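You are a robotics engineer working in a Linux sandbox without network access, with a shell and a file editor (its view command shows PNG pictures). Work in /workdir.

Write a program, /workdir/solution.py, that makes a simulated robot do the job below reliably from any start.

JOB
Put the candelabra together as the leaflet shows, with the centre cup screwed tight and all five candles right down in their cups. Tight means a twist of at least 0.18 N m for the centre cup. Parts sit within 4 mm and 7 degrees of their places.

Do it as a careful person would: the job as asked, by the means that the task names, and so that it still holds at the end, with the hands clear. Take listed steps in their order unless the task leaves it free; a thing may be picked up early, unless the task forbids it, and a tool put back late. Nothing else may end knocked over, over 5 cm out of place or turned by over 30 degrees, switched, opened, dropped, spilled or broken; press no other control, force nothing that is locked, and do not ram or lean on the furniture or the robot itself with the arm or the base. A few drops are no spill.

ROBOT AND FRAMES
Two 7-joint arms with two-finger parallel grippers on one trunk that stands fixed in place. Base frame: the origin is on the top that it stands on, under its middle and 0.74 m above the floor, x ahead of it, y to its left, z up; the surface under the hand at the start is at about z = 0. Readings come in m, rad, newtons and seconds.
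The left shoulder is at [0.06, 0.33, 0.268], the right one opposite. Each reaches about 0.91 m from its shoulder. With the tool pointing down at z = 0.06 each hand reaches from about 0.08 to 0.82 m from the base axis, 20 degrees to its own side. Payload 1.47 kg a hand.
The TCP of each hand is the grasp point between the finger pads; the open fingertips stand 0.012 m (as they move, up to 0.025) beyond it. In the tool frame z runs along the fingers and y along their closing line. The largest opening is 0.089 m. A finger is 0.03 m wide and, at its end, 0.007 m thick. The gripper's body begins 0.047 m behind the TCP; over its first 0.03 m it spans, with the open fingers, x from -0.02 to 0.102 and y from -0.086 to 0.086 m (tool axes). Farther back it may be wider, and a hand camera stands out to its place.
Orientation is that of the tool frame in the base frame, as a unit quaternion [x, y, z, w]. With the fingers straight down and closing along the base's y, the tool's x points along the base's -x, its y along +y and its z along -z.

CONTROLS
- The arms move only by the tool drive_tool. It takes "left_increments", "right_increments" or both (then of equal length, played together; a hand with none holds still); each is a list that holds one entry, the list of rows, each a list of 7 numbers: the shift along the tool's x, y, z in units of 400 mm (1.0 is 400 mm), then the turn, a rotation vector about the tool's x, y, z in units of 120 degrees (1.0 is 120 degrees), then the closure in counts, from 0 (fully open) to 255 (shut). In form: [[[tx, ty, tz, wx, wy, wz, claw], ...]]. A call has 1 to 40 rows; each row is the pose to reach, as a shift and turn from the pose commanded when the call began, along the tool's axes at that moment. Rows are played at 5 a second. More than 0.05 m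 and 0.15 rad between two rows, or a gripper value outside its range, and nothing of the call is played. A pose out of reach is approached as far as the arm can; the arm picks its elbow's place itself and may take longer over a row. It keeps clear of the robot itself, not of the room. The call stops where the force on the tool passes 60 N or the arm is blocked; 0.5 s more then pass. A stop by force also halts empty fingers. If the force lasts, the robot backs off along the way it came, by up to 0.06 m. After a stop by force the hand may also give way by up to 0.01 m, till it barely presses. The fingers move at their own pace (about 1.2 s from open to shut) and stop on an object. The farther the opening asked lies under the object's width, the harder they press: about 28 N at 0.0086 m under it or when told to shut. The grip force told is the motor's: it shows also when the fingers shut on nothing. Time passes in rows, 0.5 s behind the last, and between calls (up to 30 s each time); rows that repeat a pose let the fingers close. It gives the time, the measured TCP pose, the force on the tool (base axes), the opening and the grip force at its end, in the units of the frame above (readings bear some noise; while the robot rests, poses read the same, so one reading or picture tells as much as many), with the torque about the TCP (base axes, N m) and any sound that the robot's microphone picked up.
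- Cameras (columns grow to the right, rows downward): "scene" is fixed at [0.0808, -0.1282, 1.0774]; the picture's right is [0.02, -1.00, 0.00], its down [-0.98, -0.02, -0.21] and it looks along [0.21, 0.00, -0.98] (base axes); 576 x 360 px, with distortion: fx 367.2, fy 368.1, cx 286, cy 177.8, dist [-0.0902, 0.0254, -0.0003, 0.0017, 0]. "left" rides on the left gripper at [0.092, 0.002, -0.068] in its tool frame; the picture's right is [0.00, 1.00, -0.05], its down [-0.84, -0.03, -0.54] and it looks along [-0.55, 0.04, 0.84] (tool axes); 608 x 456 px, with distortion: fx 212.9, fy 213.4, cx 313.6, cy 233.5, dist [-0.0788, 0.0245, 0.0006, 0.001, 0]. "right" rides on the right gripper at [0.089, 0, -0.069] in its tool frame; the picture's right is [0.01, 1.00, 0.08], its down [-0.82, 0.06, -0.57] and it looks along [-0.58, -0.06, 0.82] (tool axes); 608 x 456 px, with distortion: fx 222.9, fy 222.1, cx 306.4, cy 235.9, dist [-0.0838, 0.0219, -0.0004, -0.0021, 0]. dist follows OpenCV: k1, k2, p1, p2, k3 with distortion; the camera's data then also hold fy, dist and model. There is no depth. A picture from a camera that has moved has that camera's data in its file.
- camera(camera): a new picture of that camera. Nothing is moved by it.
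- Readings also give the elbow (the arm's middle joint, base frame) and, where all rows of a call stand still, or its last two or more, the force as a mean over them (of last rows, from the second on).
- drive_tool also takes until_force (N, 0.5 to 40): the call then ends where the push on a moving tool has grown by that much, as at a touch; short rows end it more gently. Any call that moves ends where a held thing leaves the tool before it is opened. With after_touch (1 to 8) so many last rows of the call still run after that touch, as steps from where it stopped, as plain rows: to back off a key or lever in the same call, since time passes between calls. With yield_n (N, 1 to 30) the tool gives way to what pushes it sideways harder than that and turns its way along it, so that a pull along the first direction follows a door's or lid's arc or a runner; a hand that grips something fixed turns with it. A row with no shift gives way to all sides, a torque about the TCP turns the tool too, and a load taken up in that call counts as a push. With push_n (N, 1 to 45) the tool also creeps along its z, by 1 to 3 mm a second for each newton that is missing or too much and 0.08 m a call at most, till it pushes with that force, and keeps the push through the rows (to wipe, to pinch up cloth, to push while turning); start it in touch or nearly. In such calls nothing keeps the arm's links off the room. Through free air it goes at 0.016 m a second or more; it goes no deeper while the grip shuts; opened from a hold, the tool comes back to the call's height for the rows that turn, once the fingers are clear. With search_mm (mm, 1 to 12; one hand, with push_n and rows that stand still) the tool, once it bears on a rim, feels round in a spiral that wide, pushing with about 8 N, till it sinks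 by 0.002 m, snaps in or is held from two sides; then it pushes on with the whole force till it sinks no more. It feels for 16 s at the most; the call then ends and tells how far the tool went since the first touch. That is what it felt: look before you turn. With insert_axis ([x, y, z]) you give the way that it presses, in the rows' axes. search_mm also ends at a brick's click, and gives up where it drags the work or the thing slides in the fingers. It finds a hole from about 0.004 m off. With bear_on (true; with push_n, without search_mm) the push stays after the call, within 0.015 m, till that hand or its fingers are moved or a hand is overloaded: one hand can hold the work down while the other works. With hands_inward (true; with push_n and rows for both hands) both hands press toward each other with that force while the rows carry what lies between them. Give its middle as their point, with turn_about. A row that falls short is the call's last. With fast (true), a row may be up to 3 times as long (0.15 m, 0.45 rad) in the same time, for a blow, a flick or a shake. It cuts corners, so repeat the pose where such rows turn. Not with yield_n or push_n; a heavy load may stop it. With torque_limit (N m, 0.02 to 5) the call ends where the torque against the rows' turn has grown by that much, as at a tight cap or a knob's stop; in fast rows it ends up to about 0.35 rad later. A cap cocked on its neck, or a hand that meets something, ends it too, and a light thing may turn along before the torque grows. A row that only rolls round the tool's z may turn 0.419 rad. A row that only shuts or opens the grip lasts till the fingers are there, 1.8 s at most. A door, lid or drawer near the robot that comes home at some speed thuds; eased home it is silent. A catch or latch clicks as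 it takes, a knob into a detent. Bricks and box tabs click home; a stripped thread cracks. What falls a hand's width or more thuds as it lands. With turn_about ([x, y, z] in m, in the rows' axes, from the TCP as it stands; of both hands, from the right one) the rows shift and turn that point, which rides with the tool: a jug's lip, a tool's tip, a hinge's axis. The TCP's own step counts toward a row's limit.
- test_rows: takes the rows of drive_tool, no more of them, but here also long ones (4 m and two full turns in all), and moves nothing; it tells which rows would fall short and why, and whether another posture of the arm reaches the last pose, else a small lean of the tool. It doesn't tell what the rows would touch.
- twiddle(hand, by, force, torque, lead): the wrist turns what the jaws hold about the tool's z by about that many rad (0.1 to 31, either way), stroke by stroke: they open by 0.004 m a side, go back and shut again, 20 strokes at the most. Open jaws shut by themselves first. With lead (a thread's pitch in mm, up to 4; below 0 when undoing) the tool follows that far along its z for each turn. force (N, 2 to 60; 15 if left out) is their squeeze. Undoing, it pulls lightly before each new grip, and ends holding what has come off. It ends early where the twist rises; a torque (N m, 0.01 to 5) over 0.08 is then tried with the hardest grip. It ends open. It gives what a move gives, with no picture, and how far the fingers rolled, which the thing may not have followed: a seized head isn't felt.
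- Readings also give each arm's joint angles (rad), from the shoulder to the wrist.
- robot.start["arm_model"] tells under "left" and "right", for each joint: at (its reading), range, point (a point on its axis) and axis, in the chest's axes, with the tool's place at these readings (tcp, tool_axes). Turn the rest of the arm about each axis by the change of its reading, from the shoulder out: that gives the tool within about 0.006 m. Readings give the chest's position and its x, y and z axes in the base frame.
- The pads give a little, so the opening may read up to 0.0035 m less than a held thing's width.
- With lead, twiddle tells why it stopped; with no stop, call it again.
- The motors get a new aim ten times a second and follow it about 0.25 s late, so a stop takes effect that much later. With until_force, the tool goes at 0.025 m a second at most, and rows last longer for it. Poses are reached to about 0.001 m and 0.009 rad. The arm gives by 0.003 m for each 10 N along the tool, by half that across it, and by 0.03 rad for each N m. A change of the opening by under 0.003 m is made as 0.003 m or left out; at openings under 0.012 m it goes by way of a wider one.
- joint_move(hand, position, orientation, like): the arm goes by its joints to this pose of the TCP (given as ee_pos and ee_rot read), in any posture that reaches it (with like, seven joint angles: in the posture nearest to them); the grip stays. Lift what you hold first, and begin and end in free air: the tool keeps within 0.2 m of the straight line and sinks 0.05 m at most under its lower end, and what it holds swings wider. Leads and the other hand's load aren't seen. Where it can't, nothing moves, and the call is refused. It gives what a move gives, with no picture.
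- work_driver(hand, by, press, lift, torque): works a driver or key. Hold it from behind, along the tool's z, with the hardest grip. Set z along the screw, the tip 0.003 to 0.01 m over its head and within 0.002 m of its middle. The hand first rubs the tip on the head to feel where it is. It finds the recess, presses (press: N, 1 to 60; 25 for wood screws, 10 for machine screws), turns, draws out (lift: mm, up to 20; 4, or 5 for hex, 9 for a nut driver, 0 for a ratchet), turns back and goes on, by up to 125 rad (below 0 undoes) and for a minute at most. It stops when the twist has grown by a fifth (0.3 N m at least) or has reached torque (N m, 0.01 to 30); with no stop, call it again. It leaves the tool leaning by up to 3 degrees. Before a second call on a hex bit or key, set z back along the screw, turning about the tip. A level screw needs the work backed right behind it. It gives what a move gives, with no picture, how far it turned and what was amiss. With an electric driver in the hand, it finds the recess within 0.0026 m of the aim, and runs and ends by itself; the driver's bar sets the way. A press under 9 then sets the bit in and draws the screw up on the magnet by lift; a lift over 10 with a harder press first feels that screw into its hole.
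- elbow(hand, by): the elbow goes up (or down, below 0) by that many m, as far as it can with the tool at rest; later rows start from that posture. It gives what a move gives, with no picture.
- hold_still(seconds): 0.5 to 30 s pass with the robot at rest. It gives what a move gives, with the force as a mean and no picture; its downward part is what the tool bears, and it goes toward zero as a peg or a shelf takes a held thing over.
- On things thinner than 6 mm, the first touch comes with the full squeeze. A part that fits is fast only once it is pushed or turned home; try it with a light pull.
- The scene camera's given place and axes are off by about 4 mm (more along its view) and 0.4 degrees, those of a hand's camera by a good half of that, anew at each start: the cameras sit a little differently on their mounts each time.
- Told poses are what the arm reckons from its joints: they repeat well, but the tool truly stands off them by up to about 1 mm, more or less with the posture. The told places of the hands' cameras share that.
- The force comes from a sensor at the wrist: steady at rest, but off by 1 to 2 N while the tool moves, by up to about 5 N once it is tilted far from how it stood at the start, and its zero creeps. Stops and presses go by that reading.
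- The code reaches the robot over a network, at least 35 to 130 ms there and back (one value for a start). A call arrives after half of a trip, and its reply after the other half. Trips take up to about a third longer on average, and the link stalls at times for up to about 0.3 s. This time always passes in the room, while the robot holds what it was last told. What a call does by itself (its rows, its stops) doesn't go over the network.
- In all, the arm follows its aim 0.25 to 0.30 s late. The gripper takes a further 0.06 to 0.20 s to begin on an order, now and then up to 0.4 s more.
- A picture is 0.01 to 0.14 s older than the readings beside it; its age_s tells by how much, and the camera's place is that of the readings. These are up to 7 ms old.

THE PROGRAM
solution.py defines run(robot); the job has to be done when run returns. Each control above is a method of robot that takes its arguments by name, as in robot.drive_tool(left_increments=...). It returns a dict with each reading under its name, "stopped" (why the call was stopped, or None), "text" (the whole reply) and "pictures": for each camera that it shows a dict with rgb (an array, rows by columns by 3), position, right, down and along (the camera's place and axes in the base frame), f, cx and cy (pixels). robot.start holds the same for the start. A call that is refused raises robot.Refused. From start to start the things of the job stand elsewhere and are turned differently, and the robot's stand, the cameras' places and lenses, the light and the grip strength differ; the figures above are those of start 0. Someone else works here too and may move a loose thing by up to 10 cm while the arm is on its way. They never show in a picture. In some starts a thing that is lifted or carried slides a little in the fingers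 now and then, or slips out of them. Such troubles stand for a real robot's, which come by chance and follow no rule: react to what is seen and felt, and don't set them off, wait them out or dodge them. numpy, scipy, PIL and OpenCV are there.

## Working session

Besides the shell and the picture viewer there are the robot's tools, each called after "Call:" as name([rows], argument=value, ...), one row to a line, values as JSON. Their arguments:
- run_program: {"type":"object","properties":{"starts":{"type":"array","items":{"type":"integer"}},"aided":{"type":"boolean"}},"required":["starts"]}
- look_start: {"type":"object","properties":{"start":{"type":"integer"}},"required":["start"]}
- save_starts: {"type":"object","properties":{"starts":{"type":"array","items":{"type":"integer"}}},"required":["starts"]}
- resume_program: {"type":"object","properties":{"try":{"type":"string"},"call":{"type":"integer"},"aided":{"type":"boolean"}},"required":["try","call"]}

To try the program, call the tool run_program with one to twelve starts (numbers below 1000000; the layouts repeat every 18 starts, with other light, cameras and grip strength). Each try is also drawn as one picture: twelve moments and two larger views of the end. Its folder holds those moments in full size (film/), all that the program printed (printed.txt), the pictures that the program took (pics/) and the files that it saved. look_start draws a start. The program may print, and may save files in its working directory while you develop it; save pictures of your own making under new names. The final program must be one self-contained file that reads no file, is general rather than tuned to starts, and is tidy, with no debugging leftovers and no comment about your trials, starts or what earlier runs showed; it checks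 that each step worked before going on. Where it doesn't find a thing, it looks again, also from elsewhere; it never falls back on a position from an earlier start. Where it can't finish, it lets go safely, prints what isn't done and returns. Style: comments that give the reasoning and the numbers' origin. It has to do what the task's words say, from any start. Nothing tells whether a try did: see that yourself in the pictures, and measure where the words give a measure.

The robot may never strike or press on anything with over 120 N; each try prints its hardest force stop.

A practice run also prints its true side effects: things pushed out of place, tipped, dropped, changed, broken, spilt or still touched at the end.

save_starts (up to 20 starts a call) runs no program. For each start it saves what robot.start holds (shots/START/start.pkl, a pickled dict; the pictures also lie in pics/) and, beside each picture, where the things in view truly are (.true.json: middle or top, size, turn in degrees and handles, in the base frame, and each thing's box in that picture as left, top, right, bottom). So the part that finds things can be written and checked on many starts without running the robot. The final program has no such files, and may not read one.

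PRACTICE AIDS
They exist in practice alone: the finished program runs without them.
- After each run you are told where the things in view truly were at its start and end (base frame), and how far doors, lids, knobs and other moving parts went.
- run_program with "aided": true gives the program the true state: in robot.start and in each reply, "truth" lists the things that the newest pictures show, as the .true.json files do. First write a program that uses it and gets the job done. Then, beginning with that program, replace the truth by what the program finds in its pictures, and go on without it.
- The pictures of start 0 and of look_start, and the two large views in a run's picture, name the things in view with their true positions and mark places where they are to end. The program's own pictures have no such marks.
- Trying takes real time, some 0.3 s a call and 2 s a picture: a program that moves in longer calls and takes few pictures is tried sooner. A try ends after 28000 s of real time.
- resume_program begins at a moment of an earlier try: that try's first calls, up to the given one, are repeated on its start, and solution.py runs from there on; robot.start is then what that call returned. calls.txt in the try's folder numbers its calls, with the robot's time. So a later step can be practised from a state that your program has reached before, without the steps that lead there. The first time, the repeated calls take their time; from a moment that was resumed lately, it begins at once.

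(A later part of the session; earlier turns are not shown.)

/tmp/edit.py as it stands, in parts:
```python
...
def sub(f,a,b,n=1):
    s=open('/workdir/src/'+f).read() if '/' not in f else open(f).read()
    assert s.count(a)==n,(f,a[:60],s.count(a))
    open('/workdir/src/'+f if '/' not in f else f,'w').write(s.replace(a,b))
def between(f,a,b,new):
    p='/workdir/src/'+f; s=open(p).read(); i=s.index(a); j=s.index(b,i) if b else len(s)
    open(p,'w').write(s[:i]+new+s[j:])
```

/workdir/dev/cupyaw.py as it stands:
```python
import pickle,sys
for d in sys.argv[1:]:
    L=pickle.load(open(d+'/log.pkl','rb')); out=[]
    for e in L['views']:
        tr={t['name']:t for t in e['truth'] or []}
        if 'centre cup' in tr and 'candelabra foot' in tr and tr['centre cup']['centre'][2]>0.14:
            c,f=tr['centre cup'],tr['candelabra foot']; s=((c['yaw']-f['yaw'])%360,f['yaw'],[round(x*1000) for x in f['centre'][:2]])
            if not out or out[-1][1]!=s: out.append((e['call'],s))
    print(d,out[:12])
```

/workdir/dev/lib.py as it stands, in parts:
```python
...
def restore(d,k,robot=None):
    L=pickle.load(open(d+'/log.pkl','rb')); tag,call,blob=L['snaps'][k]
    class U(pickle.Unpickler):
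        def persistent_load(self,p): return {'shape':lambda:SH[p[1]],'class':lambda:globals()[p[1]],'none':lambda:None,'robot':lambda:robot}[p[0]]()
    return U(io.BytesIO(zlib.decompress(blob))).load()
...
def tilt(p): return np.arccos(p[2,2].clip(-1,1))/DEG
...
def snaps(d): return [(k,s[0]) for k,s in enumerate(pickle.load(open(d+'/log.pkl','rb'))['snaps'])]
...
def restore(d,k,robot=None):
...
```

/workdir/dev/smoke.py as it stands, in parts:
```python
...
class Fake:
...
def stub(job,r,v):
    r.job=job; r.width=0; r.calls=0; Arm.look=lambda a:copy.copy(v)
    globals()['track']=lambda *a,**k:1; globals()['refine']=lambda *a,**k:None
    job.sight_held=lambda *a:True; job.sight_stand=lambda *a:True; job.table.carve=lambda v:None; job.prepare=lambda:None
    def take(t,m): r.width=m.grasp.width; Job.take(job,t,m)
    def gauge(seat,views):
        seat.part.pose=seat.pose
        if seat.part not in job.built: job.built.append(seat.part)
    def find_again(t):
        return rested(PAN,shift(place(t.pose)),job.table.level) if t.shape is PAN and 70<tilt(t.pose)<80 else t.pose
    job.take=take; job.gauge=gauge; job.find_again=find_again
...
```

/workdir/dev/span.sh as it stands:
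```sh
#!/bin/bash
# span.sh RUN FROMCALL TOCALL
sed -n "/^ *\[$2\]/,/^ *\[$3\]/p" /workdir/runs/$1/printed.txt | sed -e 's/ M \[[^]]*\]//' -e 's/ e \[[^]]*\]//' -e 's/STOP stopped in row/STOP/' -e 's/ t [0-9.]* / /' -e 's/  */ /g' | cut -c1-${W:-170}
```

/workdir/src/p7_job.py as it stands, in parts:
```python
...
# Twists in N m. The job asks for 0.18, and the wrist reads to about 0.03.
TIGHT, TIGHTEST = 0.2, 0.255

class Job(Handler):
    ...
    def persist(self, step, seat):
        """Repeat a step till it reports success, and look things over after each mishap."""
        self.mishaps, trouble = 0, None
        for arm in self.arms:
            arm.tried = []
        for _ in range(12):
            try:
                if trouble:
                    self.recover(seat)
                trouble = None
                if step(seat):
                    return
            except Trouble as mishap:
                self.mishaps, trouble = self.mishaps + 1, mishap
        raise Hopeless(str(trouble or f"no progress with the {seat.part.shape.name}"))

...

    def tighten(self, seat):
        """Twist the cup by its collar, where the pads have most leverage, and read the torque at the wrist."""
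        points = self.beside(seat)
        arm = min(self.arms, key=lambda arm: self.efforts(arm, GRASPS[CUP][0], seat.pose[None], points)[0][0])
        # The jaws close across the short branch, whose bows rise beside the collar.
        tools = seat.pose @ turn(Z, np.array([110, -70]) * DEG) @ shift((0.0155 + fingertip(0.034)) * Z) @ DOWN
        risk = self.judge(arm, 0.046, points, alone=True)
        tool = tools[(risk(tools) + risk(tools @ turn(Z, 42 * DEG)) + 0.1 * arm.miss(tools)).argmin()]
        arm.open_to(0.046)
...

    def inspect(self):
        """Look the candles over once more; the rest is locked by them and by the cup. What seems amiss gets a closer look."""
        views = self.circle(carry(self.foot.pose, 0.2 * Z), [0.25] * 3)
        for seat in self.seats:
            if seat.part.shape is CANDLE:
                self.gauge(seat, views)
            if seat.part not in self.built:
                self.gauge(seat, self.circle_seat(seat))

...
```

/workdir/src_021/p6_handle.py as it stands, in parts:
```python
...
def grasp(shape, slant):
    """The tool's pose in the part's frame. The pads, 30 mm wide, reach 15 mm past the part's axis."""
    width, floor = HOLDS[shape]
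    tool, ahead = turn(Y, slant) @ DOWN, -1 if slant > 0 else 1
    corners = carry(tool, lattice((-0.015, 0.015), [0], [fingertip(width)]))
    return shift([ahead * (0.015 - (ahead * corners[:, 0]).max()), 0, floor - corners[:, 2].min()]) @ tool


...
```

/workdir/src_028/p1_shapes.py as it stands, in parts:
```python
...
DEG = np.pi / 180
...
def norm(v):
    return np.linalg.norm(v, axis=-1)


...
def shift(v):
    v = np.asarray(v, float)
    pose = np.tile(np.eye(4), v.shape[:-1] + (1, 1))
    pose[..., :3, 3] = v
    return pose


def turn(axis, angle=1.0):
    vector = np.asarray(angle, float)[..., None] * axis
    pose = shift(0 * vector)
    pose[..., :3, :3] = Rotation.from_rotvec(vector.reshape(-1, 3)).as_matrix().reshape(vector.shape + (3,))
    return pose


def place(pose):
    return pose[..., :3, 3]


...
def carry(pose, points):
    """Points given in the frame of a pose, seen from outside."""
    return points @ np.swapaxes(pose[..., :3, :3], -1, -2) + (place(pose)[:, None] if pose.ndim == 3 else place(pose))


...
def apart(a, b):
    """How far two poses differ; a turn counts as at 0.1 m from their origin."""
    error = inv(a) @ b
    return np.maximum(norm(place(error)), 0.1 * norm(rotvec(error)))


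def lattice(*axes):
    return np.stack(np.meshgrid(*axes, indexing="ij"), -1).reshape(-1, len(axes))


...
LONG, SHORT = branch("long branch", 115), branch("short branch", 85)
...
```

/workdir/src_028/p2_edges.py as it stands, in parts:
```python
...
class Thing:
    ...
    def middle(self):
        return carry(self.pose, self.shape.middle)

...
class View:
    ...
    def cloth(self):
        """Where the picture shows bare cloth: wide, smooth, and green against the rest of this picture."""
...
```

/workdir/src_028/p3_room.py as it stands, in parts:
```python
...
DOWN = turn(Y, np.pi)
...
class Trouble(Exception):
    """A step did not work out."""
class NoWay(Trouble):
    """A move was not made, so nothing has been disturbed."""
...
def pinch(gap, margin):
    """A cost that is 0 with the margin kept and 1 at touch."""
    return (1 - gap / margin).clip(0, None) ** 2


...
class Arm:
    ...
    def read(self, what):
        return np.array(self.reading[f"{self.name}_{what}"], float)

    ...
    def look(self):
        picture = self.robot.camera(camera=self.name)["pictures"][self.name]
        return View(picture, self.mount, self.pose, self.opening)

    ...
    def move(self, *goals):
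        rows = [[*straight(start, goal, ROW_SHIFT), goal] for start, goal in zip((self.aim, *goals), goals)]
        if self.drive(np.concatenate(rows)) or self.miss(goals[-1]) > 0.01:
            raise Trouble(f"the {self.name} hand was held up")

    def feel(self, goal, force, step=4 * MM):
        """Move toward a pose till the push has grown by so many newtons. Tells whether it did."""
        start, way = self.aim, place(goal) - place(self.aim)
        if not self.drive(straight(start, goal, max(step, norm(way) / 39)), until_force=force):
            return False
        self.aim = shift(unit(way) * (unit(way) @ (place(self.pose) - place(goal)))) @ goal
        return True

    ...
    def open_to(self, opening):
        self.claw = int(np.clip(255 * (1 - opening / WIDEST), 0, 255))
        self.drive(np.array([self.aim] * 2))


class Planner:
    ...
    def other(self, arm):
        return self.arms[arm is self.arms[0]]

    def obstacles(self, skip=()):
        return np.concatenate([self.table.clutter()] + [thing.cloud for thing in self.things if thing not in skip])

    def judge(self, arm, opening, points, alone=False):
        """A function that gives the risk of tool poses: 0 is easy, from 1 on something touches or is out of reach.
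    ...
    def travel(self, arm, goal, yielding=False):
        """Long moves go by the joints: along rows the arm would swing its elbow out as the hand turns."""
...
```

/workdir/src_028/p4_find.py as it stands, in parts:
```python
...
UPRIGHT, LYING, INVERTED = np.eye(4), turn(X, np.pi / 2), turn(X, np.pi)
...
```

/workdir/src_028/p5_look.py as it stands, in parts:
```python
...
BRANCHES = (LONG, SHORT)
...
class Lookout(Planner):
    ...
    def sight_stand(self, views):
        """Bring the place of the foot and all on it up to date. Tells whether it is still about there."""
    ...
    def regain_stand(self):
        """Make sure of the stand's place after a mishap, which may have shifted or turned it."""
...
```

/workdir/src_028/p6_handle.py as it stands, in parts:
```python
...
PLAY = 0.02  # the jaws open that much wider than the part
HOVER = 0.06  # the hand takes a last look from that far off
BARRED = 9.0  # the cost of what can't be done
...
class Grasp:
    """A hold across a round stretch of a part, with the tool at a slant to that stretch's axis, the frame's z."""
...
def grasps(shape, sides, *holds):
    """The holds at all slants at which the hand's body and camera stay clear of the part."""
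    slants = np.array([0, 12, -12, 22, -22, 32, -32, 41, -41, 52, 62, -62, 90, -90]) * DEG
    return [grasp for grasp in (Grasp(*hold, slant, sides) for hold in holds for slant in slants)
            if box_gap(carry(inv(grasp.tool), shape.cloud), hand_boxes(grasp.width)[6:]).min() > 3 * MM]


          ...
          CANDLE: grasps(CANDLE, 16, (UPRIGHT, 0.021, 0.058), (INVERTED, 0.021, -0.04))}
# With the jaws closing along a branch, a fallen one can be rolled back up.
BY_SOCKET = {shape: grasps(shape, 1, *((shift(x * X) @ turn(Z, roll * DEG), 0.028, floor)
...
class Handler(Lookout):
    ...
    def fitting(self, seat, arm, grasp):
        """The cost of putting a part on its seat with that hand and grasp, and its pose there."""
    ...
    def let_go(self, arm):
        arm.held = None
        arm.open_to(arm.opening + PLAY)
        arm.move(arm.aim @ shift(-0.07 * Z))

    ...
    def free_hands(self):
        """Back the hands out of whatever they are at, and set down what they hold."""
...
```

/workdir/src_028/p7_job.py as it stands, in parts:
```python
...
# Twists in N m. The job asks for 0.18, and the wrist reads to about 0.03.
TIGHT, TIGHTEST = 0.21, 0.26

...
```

```bash
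cd /workdir && python3 - <<'EOF'
exec(open('dev/edit.py').read())
between('p7_job.py',"    def tighten(self, seat):","    def inspect(self):",'''    def brace(self, arm):
        """Take hold of the stand by an outer socket, with the other hand at its middle."""
        branch = self.seats[0].part
        tools = branch.pose @ np.array([grasp.tool for grasp in BRACES])
        arm.open_to(BRACES[0].width + PLAY)
        risk = self.judge(arm, arm.opening, self.obstacles([branch]))
        risks = np.maximum(risk(tools), risk(tools @ shift(-HOVER * Z)))
        # Of equally safe holds, take one with the wrist far from the other hand's, and not one that has failed.
        costs = risks - norm(place(tools @ shift(-0.2 * Z)) - carry(self.other(arm).pose, -0.2 * Z))
        for _ in range(6):
            index = (costs + sum(0.4 * pinch(apart(tool, tools), 0.15) for tool in arm.tried) + BARRED * (risks > 0.7)).argmin()
            arm.tried.append(tools[index])
            with contextlib.suppress(NoWay):
                self.travel(arm, tools[index] @ shift(-HOVER * Z), yielding=True)
                if arm.feel(tools[index], 3):
                    raise Trouble(f"the {arm.name} hand met something on its way to the {branch.shape.name}")
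                return arm.open_to(0)
        raise NoWay("no hand can hold the stand")

    def tighten(self, seat):
        """Twist the cup and read the torque at the wrist. The other hand holds the stand, which would turn on the cloth."""
        (_, pose), arm = min(((self.fitting(seat, arm, COLLAR), arm) for arm in self.arms), key=lambda option: option[0][0])
        tool = pose @ COLLAR.tool
        arm.tried.append(tool)
        arm.open_to(COLLAR.width + 0.012)
        self.travel(arm, shift(HOVER * Z) @ tool)
        if arm.feel(tool, 5):
            raise Trouble("the hand met something beside the centre cup")
        self.brace(self.other(arm))
        arm.move(tool @ turn(Z, -15 * DEG))  # the room was checked for the middle of the stroke
        idle, twists = arm.read("moment")[2], [0, 0]
        arm.open_to(0)
        for _ in range(10):
            arm.move(arm.aim @ turn(Z, 3 * DEG))  # adds some 0.03 N m
            twists.append(arm.read("moment")[2] - idle)
            self.tight |= bool(np.mean(twists[-3:]) > TIGHT)
            if np.mean(twists[-3:]) > TIGHTEST:
                break
        self.let_go(arm)
        self.let_go(self.other(arm))
        if not self.sight_stand([arm.look()]):
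            self.regain_stand()
        if not self.tight:
            raise Trouble("the centre cup does not get tight")
        return True

''')
sub('p7_job.py',"TIGHT, TIGHTEST = 0.2, 0.255","TIGHT, TIGHTEST = 0.21, 0.26")
between('p6_handle.py',"# With the jaws closing along a branch","POKES =",'''

def socket_grasps(shape, rolls):
    arm, floor = {LONG: (0.115, 0.022), SHORT: (0.085, 0.029)}[shape]
    return grasps(shape, 1, *((shift(x * X) @ turn(Z, roll * DEG), 0.028, floor) for x, roll in lattice((-arm, arm), rolls)))


# With the jaws closing along a branch, a fallen one can be rolled back up.
BY_SOCKET = {shape: socket_grasps(shape, (-90, 90)) for shape in BRANCHES}
BRACES = socket_grasps(LONG, range(0, 360, 30))  # to hold the stand still
COLLAR = Grasp(UPRIGHT, 0.034, 0.0155, 0, 16)  # where the pads have most leverage on the centre cup
''')
EOF
cat > dev/x_tight.py <<'EOF'

def _work(self):
    self.persist(self.tighten, self.seats[3])
    self.persist(self.advance, self.seats[4])
Job.work = _work
Job.withdraw = lambda self: None
Job.undone = lambda self: []
EOF
cat > dev/t_brace2.py <<'EOF'
__name__='x'
exec(open('dev/smoke.py').read())
Trouble.__init__=lambda s,*a:print('   TROUBLE',*a)
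for d in sys.argv[1:]:
    k=[i for i,t in snaps(d) if t=='tighten'][0]
    r=Fake(); job,seat=restore(d,k,r); stub(job,r,None); t=time.time(); r.width=0.03
    job.recover=lambda s: job.free_hands()
    job.persist(job.tighten,seat)
    print(d[9:],place(job.foot.pose)[:2],[(a.name,place(a.tried[-1]).round(2),round(tilt(a.tried[-1]@DOWN))) for a in job.arms],r.calls,'%.1fs'%(time.time()-t),flush=True)
    job.persist(job.advance,job.seats[4])
EOF
sed -i 's/Arm.look=lambda a:copy.copy(v)/Arm.look=lambda a:copy.copy(v) if v else type("V",(),dict(tool=a.pose,near=lambda *a:None))()/' dev/smoke.py
timeout 560 python3 dev/t_brace2.py runs/028_start* runs/027_start*
```

```text
start100 [0.37 0.19] [('left', array([0.48, 0.16, 0.13]), 90), ('right', array([0.37, 0.19, 0.19]), 0)] 19 0.7s
start101 [0.33 0.09] [('left', array([0.45, 0.08, 0.13]), 90), ('right', array([0.33, 0.09, 0.19]), 0)] 17 0.5s
start103 [0.4  0.17] [('left', array([0.52, 0.21, 0.13]), 90), ('right', array([0.4 , 0.17, 0.19]), 0)] 17 0.6s
start104 [ 0.37 -0.26] [('left', array([ 0.48, -0.21,  0.13]), 62), ('right', array([ 0.37, -0.26,  0.18]), 0)] 17 2.6s
start105 [0.38 0.1 ] [('left', array([0.38, 0.1 , 0.18]), 0), ('right', array([0.47, 0.03, 0.13]), 62)] 19 0.7s
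start109 [0.32 0.11] [('left', array([0.31, 0.23, 0.14]), 41), ('right', array([0.32, 0.11, 0.18]), 0)] 17 0.5s
start110 [0.41 0.17] [('left', array([0.41, 0.17, 0.19]), 0), ('right', array([0.3 , 0.14, 0.14]), 32)] 19 0.9s
start111 [ 0.34 -0.26] [('left', array([ 0.34, -0.26,  0.19]), 0), ('right', array([ 0.24, -0.33,  0.14]), 62)] 19 0.7s
start112 [0.44 0.13] [('left', array([0.44, 0.13, 0.19]), 0), ('right', array([0.43, 0.01, 0.14]), 41)] 19 0.8s
start113 [0.33 0.07] [('left', array([0.45, 0.07, 0.13]), 90), ('right', array([0.33, 0.07, 0.18]), 0)] 21 1.0s
start116 [ 0.39 -0.16] [('left', array([ 0.47, -0.07,  0.14]), 41), ('right', array([ 0.39, -0.16,  0.18]), 0)] 17 0.6s
start117 [0.35 0.12] [('left', array([0.42, 0.23, 0.13]), 90), ('right', array([0.35, 0.12, 0.18]), 0)] 17 0.6s
start12 [0.41 0.15] [('left', array([0.41, 0.15, 0.19]), 0), ('right', array([0.3 , 0.11, 0.14]), 32)] 21 0.9s
start14 [ 0.38 -0.29] [('left', array([ 0.35, -0.18,  0.12]), 90), ('right', array([ 0.38, -0.29,  0.18]), 0)] 17 2.5s
start18 [ 0.37 -0.18] [('left', array([ 0.37, -0.18,  0.19]), 0), ('right', array([ 0.49, -0.19,  0.13]), 90)] 17 0.5s
start21 [ 0.33 -0.26] [('left', array([ 0.33, -0.26,  0.19]), 0), ('right', array([ 0.44, -0.22,  0.13]), 90)] 18 0.5s
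start3 [ 0.33 -0.26] [('left', array([ 0.33, -0.26,  0.19]), 0), ('right', array([ 0.44, -0.22,  0.13]), 90)] 18 0.6s
start32 [ 0.37 -0.26] [('left', array([ 0.33, -0.14,  0.12]), 90), ('right', array([ 0.37, -0.26,  0.18]), 0)] 19 2.3s
start34 [ 0.34 -0.15] [('left', array([ 0.34, -0.15,  0.18]), 0), ('right', array([ 0.44, -0.23,  0.12]), 90)] 17 0.5s
start35 [0.45 0.13] [('left', array([0.45, 0.13, 0.18]), 0), ('right', array([0.33, 0.12, 0.14]), 41)] 20 2.2s
start36 [ 0.37 -0.18] [('left', array([ 0.37, -0.18,  0.19]), 0), ('right', array([ 0.48, -0.19,  0.13]), 90)] 17 0.5s
start39 [ 0.33 -0.26] [('left', array([ 0.33, -0.26,  0.19]), 0), ('right', array([ 0.39, -0.37,  0.13]), 90)] 18 0.6s
start6 [0.39 0.08] [('left', array([0.43, 0.2 , 0.12]), 90), ('right', array([0.39, 0.08, 0.18]), 0)] 21 1.2s
start7 [0.3  0.18] [('left', array([0.26, 0.3 , 0.13]), 90), ('right', array([0.3 , 0.18, 0.18]), 0)] 17 0.5s
```

```bash
cd /workdir && python3 - <<'EOF'
exec(open('dev/edit.py').read())
sub('p6_handle.py',"BRACES = socket_grasps(LONG, range(0, 360, 30))  # to hold the stand still","BRACES = [grasp for grasp in socket_grasps(LONG, range(0, 360, 30)) if 20 * DEG < grasp.slant < 70 * DEG]")
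sub('p7_job.py',"arm.feel(tools[index], 3)","arm.feel(tools[index], 5)")
EOF
timeout 560 python3 dev/t_brace2.py runs/028_start* runs/027_start* runs/024_start* | sed 's/array//g' | cut -c1-130; python3 dev/resume.py runs/028_start111 11 dev/x_tight.py
```

```text
start100 [0.37 0.19] [('left', ([0.48, 0.16, 0.14]), 62), ('right', ([0.37, 0.19, 0.19]), 0)] 19 0.6s
start101 [0.33 0.09] [('left', ([0.45, 0.08, 0.14]), 62), ('right', ([0.33, 0.09, 0.19]), 0)] 17 0.4s
start103 [0.4  0.17] [('left', ([0.52, 0.2 , 0.14]), 62), ('right', ([0.4 , 0.17, 0.19]), 0)] 17 0.5s
start104 [ 0.37 -0.26] [('left', ([ 0.48, -0.21,  0.13]), 62), ('right', ([ 0.37, -0.26,  0.18]), 0)] 17 2.5s
start105 [0.38 0.1 ] [('left', ([0.38, 0.1 , 0.18]), 0), ('right', ([0.47, 0.03, 0.13]), 62)] 19 0.6s
start109 [0.32 0.11] [('left', ([0.31, 0.23, 0.14]), 41), ('right', ([0.32, 0.11, 0.18]), 0)] 17 0.4s
start110 [0.41 0.17] [('left', ([0.41, 0.17, 0.19]), 0), ('right', ([0.3 , 0.14, 0.14]), 32)] 19 0.8s
start111 [ 0.34 -0.26] [('left', ([ 0.34, -0.26,  0.19]), 0), ('right', ([ 0.24, -0.33,  0.14]), 62)] 19 0.6s
start112 [0.44 0.13] [('left', ([0.44, 0.13, 0.19]), 0), ('right', ([0.43, 0.01, 0.14]), 41)] 19 0.7s
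start113 [0.33 0.07] [('left', ([0.45, 0.08, 0.14]), 62), ('right', ([0.33, 0.07, 0.18]), 0)] 20 0.9s
start116 [ 0.39 -0.16] [('left', ([ 0.47, -0.07,  0.14]), 41), ('right', ([ 0.39, -0.16,  0.18]), 0)] 17 0.5s
start117 [0.35 0.12] [('left', ([0.42, 0.23, 0.14]), 62), ('right', ([0.35, 0.12, 0.18]), 0)] 17 0.5s
start12 [0.41 0.15] [('left', ([0.41, 0.15, 0.19]), 0), ('right', ([0.3 , 0.11, 0.14]), 32)] 21 0.8s
start14 [ 0.38 -0.29] [('left', ([ 0.35, -0.17,  0.13]), 62), ('right', ([ 0.38, -0.29,  0.18]), 0)] 17 2.2s
start18 [ 0.37 -0.18] [('left', ([ 0.37, -0.18,  0.19]), 0), ('right', ([ 0.49, -0.19,  0.14]), 62)] 17 0.4s
start21 [ 0.33 -0.26] [('left', ([ 0.33, -0.26,  0.19]), 0), ('right', ([ 0.24, -0.32,  0.14]), 62)] 16 0.4s
start3 [ 0.33 -0.26] [('left', ([ 0.33, -0.26,  0.19]), 0), ('right', ([ 0.23, -0.32,  0.14]), 62)] 19 0.7s
start32 [ 0.37 -0.26] [('left', ([ 0.33, -0.14,  0.13]), 62), ('right', ([ 0.37, -0.26,  0.18]), 0)] 17 2.0s
start34 [ 0.34 -0.15] [('left', ([ 0.34, -0.15,  0.18]), 0), ('right', ([ 0.44, -0.23,  0.13]), 62)] 17 0.4s
start35 [0.45 0.13] [('left', ([0.45, 0.13, 0.18]), 0), ('right', ([0.33, 0.12, 0.14]), 41)] 20 2.0s
start36 [ 0.37 -0.18] [('left', ([ 0.37, -0.18,  0.19]), 0), ('right', ([ 0.49, -0.19,  0.14]), 62)] 17 0.4s
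start39 [ 0.33 -0.26] [('left', ([ 0.33, -0.26,  0.19]), 0), ('right', ([ 0.39, -0.37,  0.14]), 62)] 18 0.4s
start6 [0.39 0.08] [('left', ([0.43, 0.21, 0.13]), 62), ('right', ([0.39, 0.08, 0.18]), 0)] 20 0.8s
start7 [0.3  0.18] [('left', ([0.26, 0.3 , 0.14]), 62), ('right', ([0.3 , 0.18, 0.18]), 0)] 16 0.4s
start14 [ 0.37 -0.26] [('left', ([ 0.33, -0.14,  0.13]), 62), ('right', ([ 0.37, -0.26,  0.18]), 0)] 17 0.4s
start16 [ 0.34 -0.15] [('left', ([ 0.34, -0.15,  0.18]), 0), ('right', ([ 0.29, -0.26,  0.13]), 62)] 16 0.4s
start17 [0.45 0.13] [('left', ([0.45, 0.13, 0.18]), 0), ('right', ([0.32, 0.12, 0.14]), 41)] 20 1.9s
start18 [ 0.37 -0.18] [('left', ([ 0.37, -0.18,  0.19]), 0), ('right', ([ 0.49, -0.19,  0.14]), 62)] 17 0.4s
start19 [0.32 0.11] [('left', ([0.32, 0.23, 0.13]), 62), ('right', ([0.32, 0.11, 0.18]), 0)] 21 1.0s
start21 [ 0.34 -0.26] [('left', ([ 0.34, -0.26,  0.19]), 0), ('right', ([ 0.24, -0.33,  0.14]), 62)] 19 0.6s
start22 [0.44 0.13] [('left', ([0.44, 0.13, 0.19]), 0), ('right', ([0.43, 0.01, 0.15]), 41)] 17 0.6s
start26 [ 0.39 -0.16] [('left', ([ 0.47, -0.07,  0.14]), 32), ('right', ([ 0.39, -0.16,  0.18]), 0)] 17 0.5s
start3 [ 0.33 -0.26] [('left', ([ 0.33, -0.26,  0.19]), 0), ('right', ([ 0.24, -0.33,  0.14]), 62)] 19 0.8s
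start32 [ 0.37 -0.26] [('left', ([ 0.34, -0.14,  0.13]), 62), ('right', ([ 0.37, -0.26,  0.18]), 0)] 17 0.5s
start33 [0.37 0.1 ] [('left', ([0.48, 0.05, 0.13]), 62), ('right', ([0.37, 0.1 , 0.18]), 0)] 17 0.5s
start35 [0.45 0.13] [('left', ([0.44, 0.25, 0.13]), 62), ('right', ([0.45, 0.13, 0.18]), 0)] 18 0.6s
resume at call 283 tighten
```

Call:
resume_program(try="028_start111", call=283, aided=true)

```text
start 111: the program ran to its end; ended at 806 s after 46 calls; force stops 0; side effects: none; picture: runs/032_start111/film.png
truly, at the start (base frame, m): long branch middle [0.458, -0.06, 0.02], turned -103.0 degrees; spacer bead middle [0.384, -0.415, 0.01], turned -106.0 degrees; short branch middle [0.513, -0.501, 0.02], turned -3.0 degrees; drip pan middle [0.176, -0.284, 0.004], turned 102.0 degrees; drip pan middle [0.161, -0.067, 0.004], turned -29.0 degrees; drip pan middle [0.227, -0.104, 0.004], turned -137.0 degrees; drip pan middle [0.368, 0.081, 0.004], turned -125.0 degrees; red candle middle [0.23, -0.471, 0.053], turned 113.0 degrees; red candle middle [0.212, -0.528, 0.053], turned 134.0 degrees; red candle middle [0.193, -0.585, 0.053], turned 4.0 degrees; red candle middle [0.278, -0.518, 0.053], turned 59.0 degrees; red candle middle [0.26, -0.575, 0.053], turned 133.0 degrees; centre cup middle [0.268, -0.398, 0.022], turned -101.0 degrees; leaflet middle [0.608, -0.018, 0.131], turned -96.0 degrees; candle holder block middle [0.24, -0.537, 0.011], turned -108.0 degrees; candelabra foot middle [0.334, -0.261, 0.08], turned -151.0 degrees
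truly, at the end (base frame, m): long branch middle [0.337, -0.263, 0.115], turned 28.0 degrees; spacer bead middle [0.337, -0.263, 0.121], turned 59.0 degrees; short branch middle [0.337, -0.263, 0.153], turned -63.0 degrees; drip pan middle [0.439, -0.209, 0.117], turned -11.0 degrees; drip pan middle [0.161, -0.067, 0.004], turned -29.0 degrees; drip pan middle [0.227, -0.104, 0.004], turned -137.0 degrees; drip pan middle [0.368, 0.081, 0.004], turned -125.0 degrees; red candle middle [0.23, -0.471, 0.053], turned 113.0 degrees; red candle middle [0.212, -0.528, 0.053], turned 134.0 degrees; red candle middle [0.193, -0.585, 0.053], turned 4.0 degrees; red candle middle [0.278, -0.518, 0.053], turned 59.0 degrees; red candle middle [0.26, -0.575, 0.053], turned 133.0 degrees; centre cup middle [0.337, -0.263, 0.171], turned 46.0 degrees; candelabra foot middle [0.337, -0.263, 0.08], turned -151.0 degrees; leaflet middle [0.608, -0.018, 0.131], turned -96.0 degrees; candle holder block middle [0.24, -0.537, 0.011], turned -108.0 degrees
                                                                                                                                                                                                                                                                                                                                                                                                                                                                                                                                                                                                                                                                                                                                                                                                                                                                                                                                                                                                                                                                                                                                                                                                                                                                                                                                                                                              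                                                                                                                                                                                                                                                                                                                                                                                                                                                                                                                                                                                                                                                                                                                                                                                                                                                                                                                                                                                                                                                                                                                                                                             
cpu 5 calls 329 views 5
```

```bash
cd /workdir && sed -E 's/ q \[.*\] t [0-9.]*//; s/<_?work//; s/<persist//' runs/032_start111/printed.txt | cut -c1-200 | head -40 | tr -s ' '; python3 dev/cupyaw.py runs/032_start111; ls runs/032_start111/film
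```

```text
* ==== tighten centre cup after call 283 [snap 0]
 [284] open_to<tighten l [290.3 329.6 619.8] e [ 0.4 -0.5 -0.2] yaw 88.5 lean 0.0 F [-0.1 -0.2 0.1] M [ 0.03 -0.03 0. ] op 46.8 
 [285] travel<park<make_room r [ 299. -429.6 307.7] e [-1.1 -0.5 0.4] yaw 92.6 lean 0.4 F [0.4 0.7 0.2] M [-0.1 0.07 -0.02] op 64.0 
 [286] travel<park<make_room r [ 175.3 -529. 340.7] e [0.2 0.1 0.7] yaw 28.4 lean 0.1 F [0.3 0.7 0.3] M [-0.1 0.05 -0.02] op 64.0 
 [287] travel<tighten l [469.6 65.7 484.7] e [ 0.2 -0.9 -0.9] yaw 46.5 lean 0.6 F [-0.1 -0.3 0. ] M [ 0.03 -0.02 0. ] op 46.8 
 [288] travel<tighten l [ 336.9 -262.8 246.6] e [ 0. 0.4 -1.4] yaw 5.0 lean 0.5 F [-0.2 -0.4 0.3] M [ 0.05 -0.02 0.01] op 46.8 
 [289] feel<tighten l [ 336.5 -263.7 187.7] e [-0.4 -0.5 -0.3] yaw 5.2 lean 0.1 F [-0.3 -0.2 0.3] M [ 0.03 -0.05 0.01] op 46.8 
 [290] open_to<brace<tighten r [ 175.1 -529.2 340.5] e [ 0. -0.1 0.5] yaw 28.4 lean 0.1 F [0.2 0.5 0.3] M [-0.08 0.05 -0.02] op 48.0 
 [291] travel<brace<tighten r [ 265.2 -373. 169.2] e [-0.2 0.8 0.3] yaw 118.1 lean 61.9 F [-0.3 1.1 0.1] M [-0.07 -0.01 0.04] op 48.0 
 [292] feel<brace<tighten r [ 240.2 -326.9 140.8] e [-0.4 0.1 0. ] yaw 118.0 lean 61.8 F [-0.4 1. -0.2] M [-0.03 0.01 0.01] op 48.0 
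 [293] open_to<brace<tighten r [ 240.4 -327. 140.8] e [-0.2 0. 0. ] yaw 118.0 lean 61.8 F [0.5 1.1 0.1] M [-0.03 0. 0.01] op 28.8 
 [294] move<tighten l [ 336.7 -263.6 187.4] e [-0.2 -0.4 -0.6] yaw 19.8 lean 0.2 F [ 0.1 -0.1 0.3] M [0.02 0.02 0.01] op 46.8 
 [295] open_to<tighten l [ 336.5 -262.9 187.6] e [-0.4 0.3 -0.4] yaw 19.8 lean 0.3 F [-0.9 2.3 1.3] M [0.08 0.02 0. ] op 34.0 
 [296] move<tighten l [ 336.7 -263.1 187.6] e [-0.2 0.1 -0.4] yaw 17.2 lean 0.2 F [-1.7 2.3 0.7] M [ 0.01 -0.05 0.14] op 34.0 
 [297] move<tighten l [ 336.7 -263.1 187.6] e [-0.2 0.1 -0.4] yaw 14.3 lean 0.3 F [-0.4 0.4 0.1] M [ 0. -0.04 0.16] op 34.0 
 [298] move<tighten l [ 336.7 -263. 187.6] e [-0.2 0.2 -0.4] yaw 11.3 lean 0.3 F [0. 0. 0.4] M [0.04 0.03 0.15] op 34.0 
 [299] move<tighten l [ 336.7 -263. 187.6] e [-0.2 0.2 -0.4] yaw 8.4 lean 0.3 F [-0.1 0. 0.4] M [0.01 0.01 0.21] op 34.0 
 [300] move<tighten l [ 336.7 -263. 187.6] e [-0.2 0.2 -0.4] yaw 5.2 lean 0.3 F [-0.6 -0.1 0.2] M [ 0.02 -0.05 0.22] op 34.0 
 [301] move<tighten l [ 336.7 -263. 187.6] e [-0.2 0.2 -0.4] yaw 2.1 lean 0.3 F [-0.4 -0.4 0.3] M [0.05 0. 0.22] op 34.0 
 [302] move<tighten l [ 336.7 -262.9 187.6] e [-0.2 0.3 -0.4] yaw -0.9 lean 0.3 F [-0.2 -0.1 0.6] M [ 0.04 -0.01 0.24] op 34.0 
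 [303] move<tighten l [ 336.7 -262.9 187.5] e [-0.2 0.3 -0.5] yaw -3.7 lean 0.3 F [-0.2 0. 0.5] M [ 0.03 -0.02 0.27] op 34.0 
 [304] move<tighten l [ 336.7 -262.9 187.5] e [-0.2 0.3 -0.5] yaw -6.7 lean 0.3 F [-0.6 -0.1 0.5] M [ 0.02 -0.04 0.28] op 34.0 
 [305] move<tighten l [ 336.6 -262.9 187.5] e [-0.3 0.3 -0.5] yaw -9.8 lean 0.3 F [-0.5 -0.2 0.4] M [ 0.02 -0.02 0.34] op 34.0 
 [306] open_to<let_go<tighten l [ 336.6 -262.9 187.5] e [-0.3 0.3 -0.5] yaw -10.2 lean 0.3 F [-0.2 0.2 0.5] M [-0.02 -0.04 0.01] op 54.8 
 [307] move<let_go<tighten l [ 336.7 -263.2 258. ] e [-0.2 -0. 0. ] yaw -10.2 lean 0.1 F [ 0. -0.1 0.1] M [0.01 0.01 0. ] op 54.8 
 [308] open_to<let_go<tighten r [ 240.2 -327. 140.8] e [-0.4 0. 0. ] yaw 118.0 lean 61.7 F [-0.5 0.8 -0.5] M [ 0.01 0.01 -0.03] op 49.2 
 [309] move<let_go<tighten r [ 269.2 -381.9 173.6] e [-0.4 -0.3 -0. ] yaw 118.0 lean 61.8 F [-0.4 0.9 -0.4] M [-0.01 0.02 0. ] op 49.2 
 [310] look 0 left
* track foot 0.50 err [ 0.6 0.1 -0.3] yaw -1.6 tilt 0.0/0 (0.1s)
* ==== advance drip pan after call 310 [snap 1]
* plan #4 drip pan left slant -0 cost 0.14 from [ 0.3 -0.04 -0. ]/0 to [ 0.44 -0.21 0.11]/0 fit (2.3s)
 [311] open_to<take<pick l [ 336.9 -263.2 257.9] e [ 0. -0. -0.1] yaw -10.2 lean 0.1 F [0. 0. 0.] M [ 0.01 0. -0.01] op 75.6 
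 [312] travel<park<make_room r [ 304.8 -535.8 340.4] e [-0.4 -0.2 0.4] yaw 139.9 lean 0.2 F [ 0.4 0.7 -0.1] M [-0.11 0.09 -0.02] op 49.2 
 [313] travel<take<pick l [ 330.1 -173.6 228.7] e [-0.1 0.2 -0.1] yaw 83.7 lean 1.2 F [0. 0. 0.4] M [0.01 0.01 0. ] op 75.6 
 [314] travel<take<pick l [299.8 -39.7 170.2] e [-0.2 0.3 0.2] yaw -179.8 lean 0.1 F [-0.3 0. 0.4] M [ 0. -0.05 0.01] op 75.6 
 [315] travel<take<pick l [300.4 -40.7 82.7] e [ 0.4 -0.7 -0.1] yaw -179.9 lean 0.1 F [-0.3 -0.1 0.3] M [ 0.01 -0.05 0.01] op 75.6 
 [316] look 1 left
* track drip pan 0.80 err [-0.5 0.4 0.2] tilt 0.0/0 (0.0s)
 [317] feel<take<pick l [298.5 -43.4 22.8] e [-0. -0.8 -0. ] yaw -179.9 lean 0.1 F [-0.1 -0.2 0.3] M [ 0.03 -0.02 0.01] op 75.6 
 [318] open_to<take<pick l [298.5 -43. 22.8] e [-0. -0.4 -0. ] yaw -179.9 lean 0.2 F [-0.3 -0.3 0.5] M [ 0.05 -0.03 0.01] op 55.9 
runs/032_start111 [(310, (197.0, -151.0, [336, -263])), (329, (197.0, -151.0, [337, -263]))]
00_729s.png
01_729s.png
02_729s.png
03_769s.png
04_769s.png
05_769s.png
06_769s.png
07_769s.png
08_769s.png
09_806s.png
10_806s.png
11_806s.png
```

View /workdir/runs/032_start111/film.png

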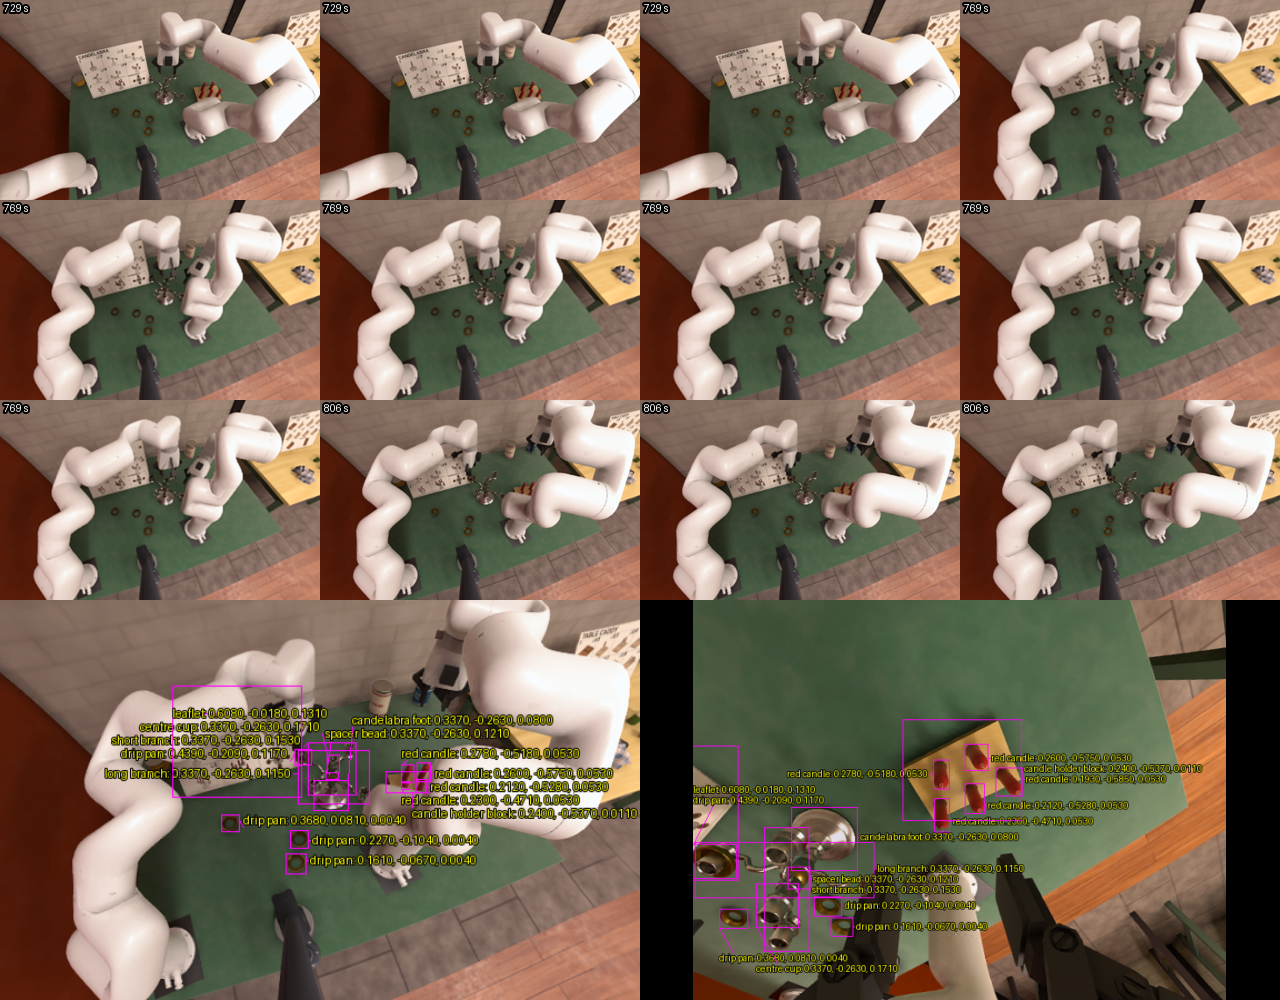

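```bash
cd /workdir && python3 - <<'EOF'
exec(open('dev/edit.py').read())
sub('p7_job.py',"turn(Z, -15 * DEG))","turn(Z, -18 * DEG))")
sub('p7_job.py',"""        for _ in range(10):
            arm.move(arm.aim @ turn(Z, 3 * DEG))  # adds some 0.03 N m""","""        for _ in range(12):
            arm.move(arm.aim @ turn(Z, 3 * DEG))  # adds some 0.02 N m""")
EOF
dev/span.sh 028_start100 432 500 | grep -v -E "travel<(park|look_at)|open_to<look| look [0-9]" | cut -c1-190; sed -n '442,444p' runs/028_start100/calls.txt | cut -c1-600
```

```text
 [432] press<lower<insert r [473.5 148.6 199.6] yaw -134.7 lean 12.4 F [-1.6 -0.5 10.1] op 20.7 q [ 0.8 0.4 0.1 1.6 -0.1 0.9 0.1] 
 [433] press<lower<insert r [472.7 147.8 199.4] yaw -135.3 lean 12.0 F [0.4 2.7 1.3] op 20.7 q [ 0.8 0.4 0.1 1.6 -0.1 0.9 0.1] 
* lower candle True calls 5 off(tool) [0.5 0.1 1.3] (0.0s)
 [434] open_to<let_go<advance r [472.7 147.9 199.4] yaw -135.2 lean 11.5 F [-1.2 0.5 0.3] op 40.5 q [ 0.8 0.4 0.1 1.6 -0.1 0.9 0.1] 
 [435] move<let_go<advance r [462.5 137.1 267.8] yaw -135.3 lean 11.5 F [-1. 0.7 0.2] op 40.5 q [ 0.8 0.3 0.1 1.6 -0.1 1.1 0.1] 
* track foot 0.69 err [ 0.4 -0.5 0.9] yaw -1.0 tilt 0.0/0 (0.1s)
* gauge candle rise -0.2 agree 0.68 err [ 0.5 -0.5 1.4] tilt 0.4/0 (0.4s)
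* ==== advance candle after call 436 [snap 20]
* plan #9 candle right slant -12 cost 0.88 from [0.13 0.18 0. ]/0 to [0.26 0.23 0.11]/0 fit (1.6s)
 [437] open_to<take<pick r [462.5 137.2 267.6] yaw -135.2 lean 11.5 F [-1. 0.5 0.3] op 40.5 q [ 0.8 0.3 0.1 1.6 -0.1 1.1 0.1] 
 [438] travel<take<pick r [142.1 169.2 145.2] yaw 157.5 lean 12.0 F [-0.9 0.6 0.5] op 40.5 q [1.3 0.2 0. 2.1 0.3 0.9 1.6] 
* track candle 0.85 err [-0.2 -0.9 1.4] tilt 0.0/0 (0.0s)
 [440] feel<take<pick r [133. 174.6 86.3] yaw 157.6 lean 12.0 F [-1.2 0.5 0.4] op 40.5 q [1.3 0.3 0.1 2.1 0.3 0.7 1.5] 
 [441] open_to<take<pick r [133.2 174.7 86.6] yaw 157.6 lean 12.1 F [-1. 0.7 0.6] op 20.7 q [1.3 0.3 0.1 2.1 0.3 0.7 1.5] 
 [442] move<pick<advance r [132.9 174.9 134.9] yaw 157.5 lean 12.0 F [-1. 0.5 0.3] op 20.7 q [1.3 0.2 0.1 2.1 0.3 0.8 1.6] 
 TROUBLE the right hand was held up [snap 21]
* ==== recover candle after call 442 [snap 22]
 [443] feel<free_hands<recover r [132.8 174.8 134.6] yaw 157.6 lean 12.0 F [-1. 0.5 0.4] op 20.7 q [1.3 0.2 0.1 2.1 0.3 0.8 1.6] 
 TROUBLE the right arm refused a move: it found no way there; nothing moved [snap 23]
 TROUBLE the right arm refused a move: it found no way there; nothing moved [snap 24]
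 TROUBLE the right arm refused a move: it found no way there; nothing moved [snap 25]
 TROUBLE the right arm refused a move: it found no way there; nothing moved [snap 26]
 [444] feel<put_away<free_hands r [133. 175.1 86.5] yaw 157.6 lean 12.1 F [-0.9 0.8 0.9] op 20.7 q [1.3 0.3 0.1 2.1 0.3 0.7 1.5] STOP 14 (right hand): the force on the to
 [445] open_to<let_go<put_away r [133. 175.1 86.4] yaw 157.6 lean 12.1 F [-0.9 0.7 0.6] op 40.5 q [1.3 0.3 0.1 2.1 0.3 0.7 1.5] 
 [446] move<let_go<put_away r [146.3 168.9 155.4] yaw 157.6 lean 12.1 F [-0.9 0.9 0.1] op 40.5 q [1.3 0.2 0.1 2.1 0.3 0.9 1.6] 
* track foot 0.68 err [-0.1 -0.4 0.9] yaw -1.0 tilt 0.0/0 (0.4s)
* candidates candle [0.7] (3.6s)
* identify candle 0.81 err [-0.2 -1.1 -3.4] tilt 1.3/0 (9.2s)
* find candle err [-0.2 -1.1 -3.4] tilt 1.3/0 (13.1s)
* ==== advance candle after call 478 [snap 27]
* plan #9 candle right slant -12 cost 0.95 from [ 0.13 0.18 -0. ]/1 to [0.26 0.24 0.11]/0 fit (1.8s)
 [479] open_to<take<pick r [175.6 173.6 150.8] yaw -0.0 lean 19.9 F [-0.9 0.6 0.5] op 40.8 q [ 1.2 0.3 0. 1.9 0.4 1.1 -2.1] 
 [480] travel<take<pick r [175.8 173.7 290.3] yaw 0.0 lean 20.0 F [-0.9 0.6 0.4] op 40.8 q [ 1.2 0.2 0. 1.6 0.3 1.4 -2. ] 
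 [481] travel<take<pick r [159.1 170.3 289.9] yaw -111.0 lean 15.2 F [-0.8 0.6 0.5] op 40.8 q [ 1.3 0.1 -0. 1.7 0.3 1.3 -0. ] 
 [482] travel<take<pick r [142.3 166.3 290.5] yaw 138.5 lean 12.3 F [-1. 0.5 0.6] op 40.8 q [1.3 0. 0. 1.9 0.2 1.2 2. ] 
 [483] travel<take<pick r [141.8 166.1 140.1] yaw 138.4 lean 12.3 F [-1.2 0.5 0.4] op 40.8 q [1.3 0.2 0.1 2.1 0.3 0.8 1.9] 
* track candle 0.81 err [-4.1 3.4 -3.4] tilt 1.3/0 (0.0s)
 [485] feel<take<pick r [127.8 178.1 82.3] yaw 138.4 lean 12.2 F [-1.2 0.3 0.7] op 40.8 q [1.3 0.3 0.1 2.1 0.3 0.6 1.9] 
 [486] open_to<take<pick r [127.8 178.1 82.3] yaw 138.4 lean 12.2 F [-1.2 0.4 0.7] op 20.7 q [1.3 0.3 0.1 2.1 0.3 0.6 1.9] 
 [487] move<pick<advance r [127.6 178.6 112.9] yaw 138.4 lean 12.2 F [-1.1 0.4 0.4] op 20.7 q [1.3 0.2 0.1 2.1 0.3 0.7 1.9] 
 TROUBLE the right hand was held up [snap 28]
* ==== recover candle after call 487 [snap 29]
 [488] feel<free_hands<recover r [127.6 178.6 113. ] yaw 138.4 lean 12.2 F [-1. 0.2 0.2] op 20.7 q [1.3 0.2 0.1 2.1 0.3 0.7 1.9] 
 [489] travel<set_down<put_away r [221.9 44.1 123.6] yaw -112.5 lean 11.9 F [-1.1 0.7 0.2] op 20.7 q [ 1.1 0.1 0.1 2.2 -0. 1. -0. ] 
* sight_held candle agree 0.87 moved [-1.4 -0.1 -1.5] [0.2 4.4 0. ] err [-3.3 -6.8 -1.3] tilt 4.4/0 (0.1s)
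 [491] move<set_down<put_away r [223.3 47.8 101.5] yaw -112.5 lean 16.4 F [-1.1 0.5 0.3] op 20.7 q [ 1.1 0.2 0.1 2.1 -0. 1.1 0. ] 
 [492] feel<set_down<put_away r [222.9 47.6 79.3] yaw -112.5 lean 16.5 F [-0.9 0.4 0.9] op 20.7 q [ 1.1 0.2 0. 2.2 -0. 1. 0. ] STOP 16 (right hand): the force on the tool
 [493] open_to<let_go<set_down r [222.9 47.6 79.3] yaw -112.5 lean 16.4 F [-0.9 0.6 0.4] op 40.5 q [ 1.1 0.2 0. 2.2 -0. 1. 0. ] 
 [494] move<let_go<set_down r [230.7 66.1 146.5] yaw -112.5 lean 16.4 F [-1. 0.6 0.3] op 40.5 q [ 1.1 0.2 0. 2. -0. 1.2 0. ] 
442 1033.9 s drive_tool
443 1034.8 s drive_tool
444 1039.6 s drive_tool
```

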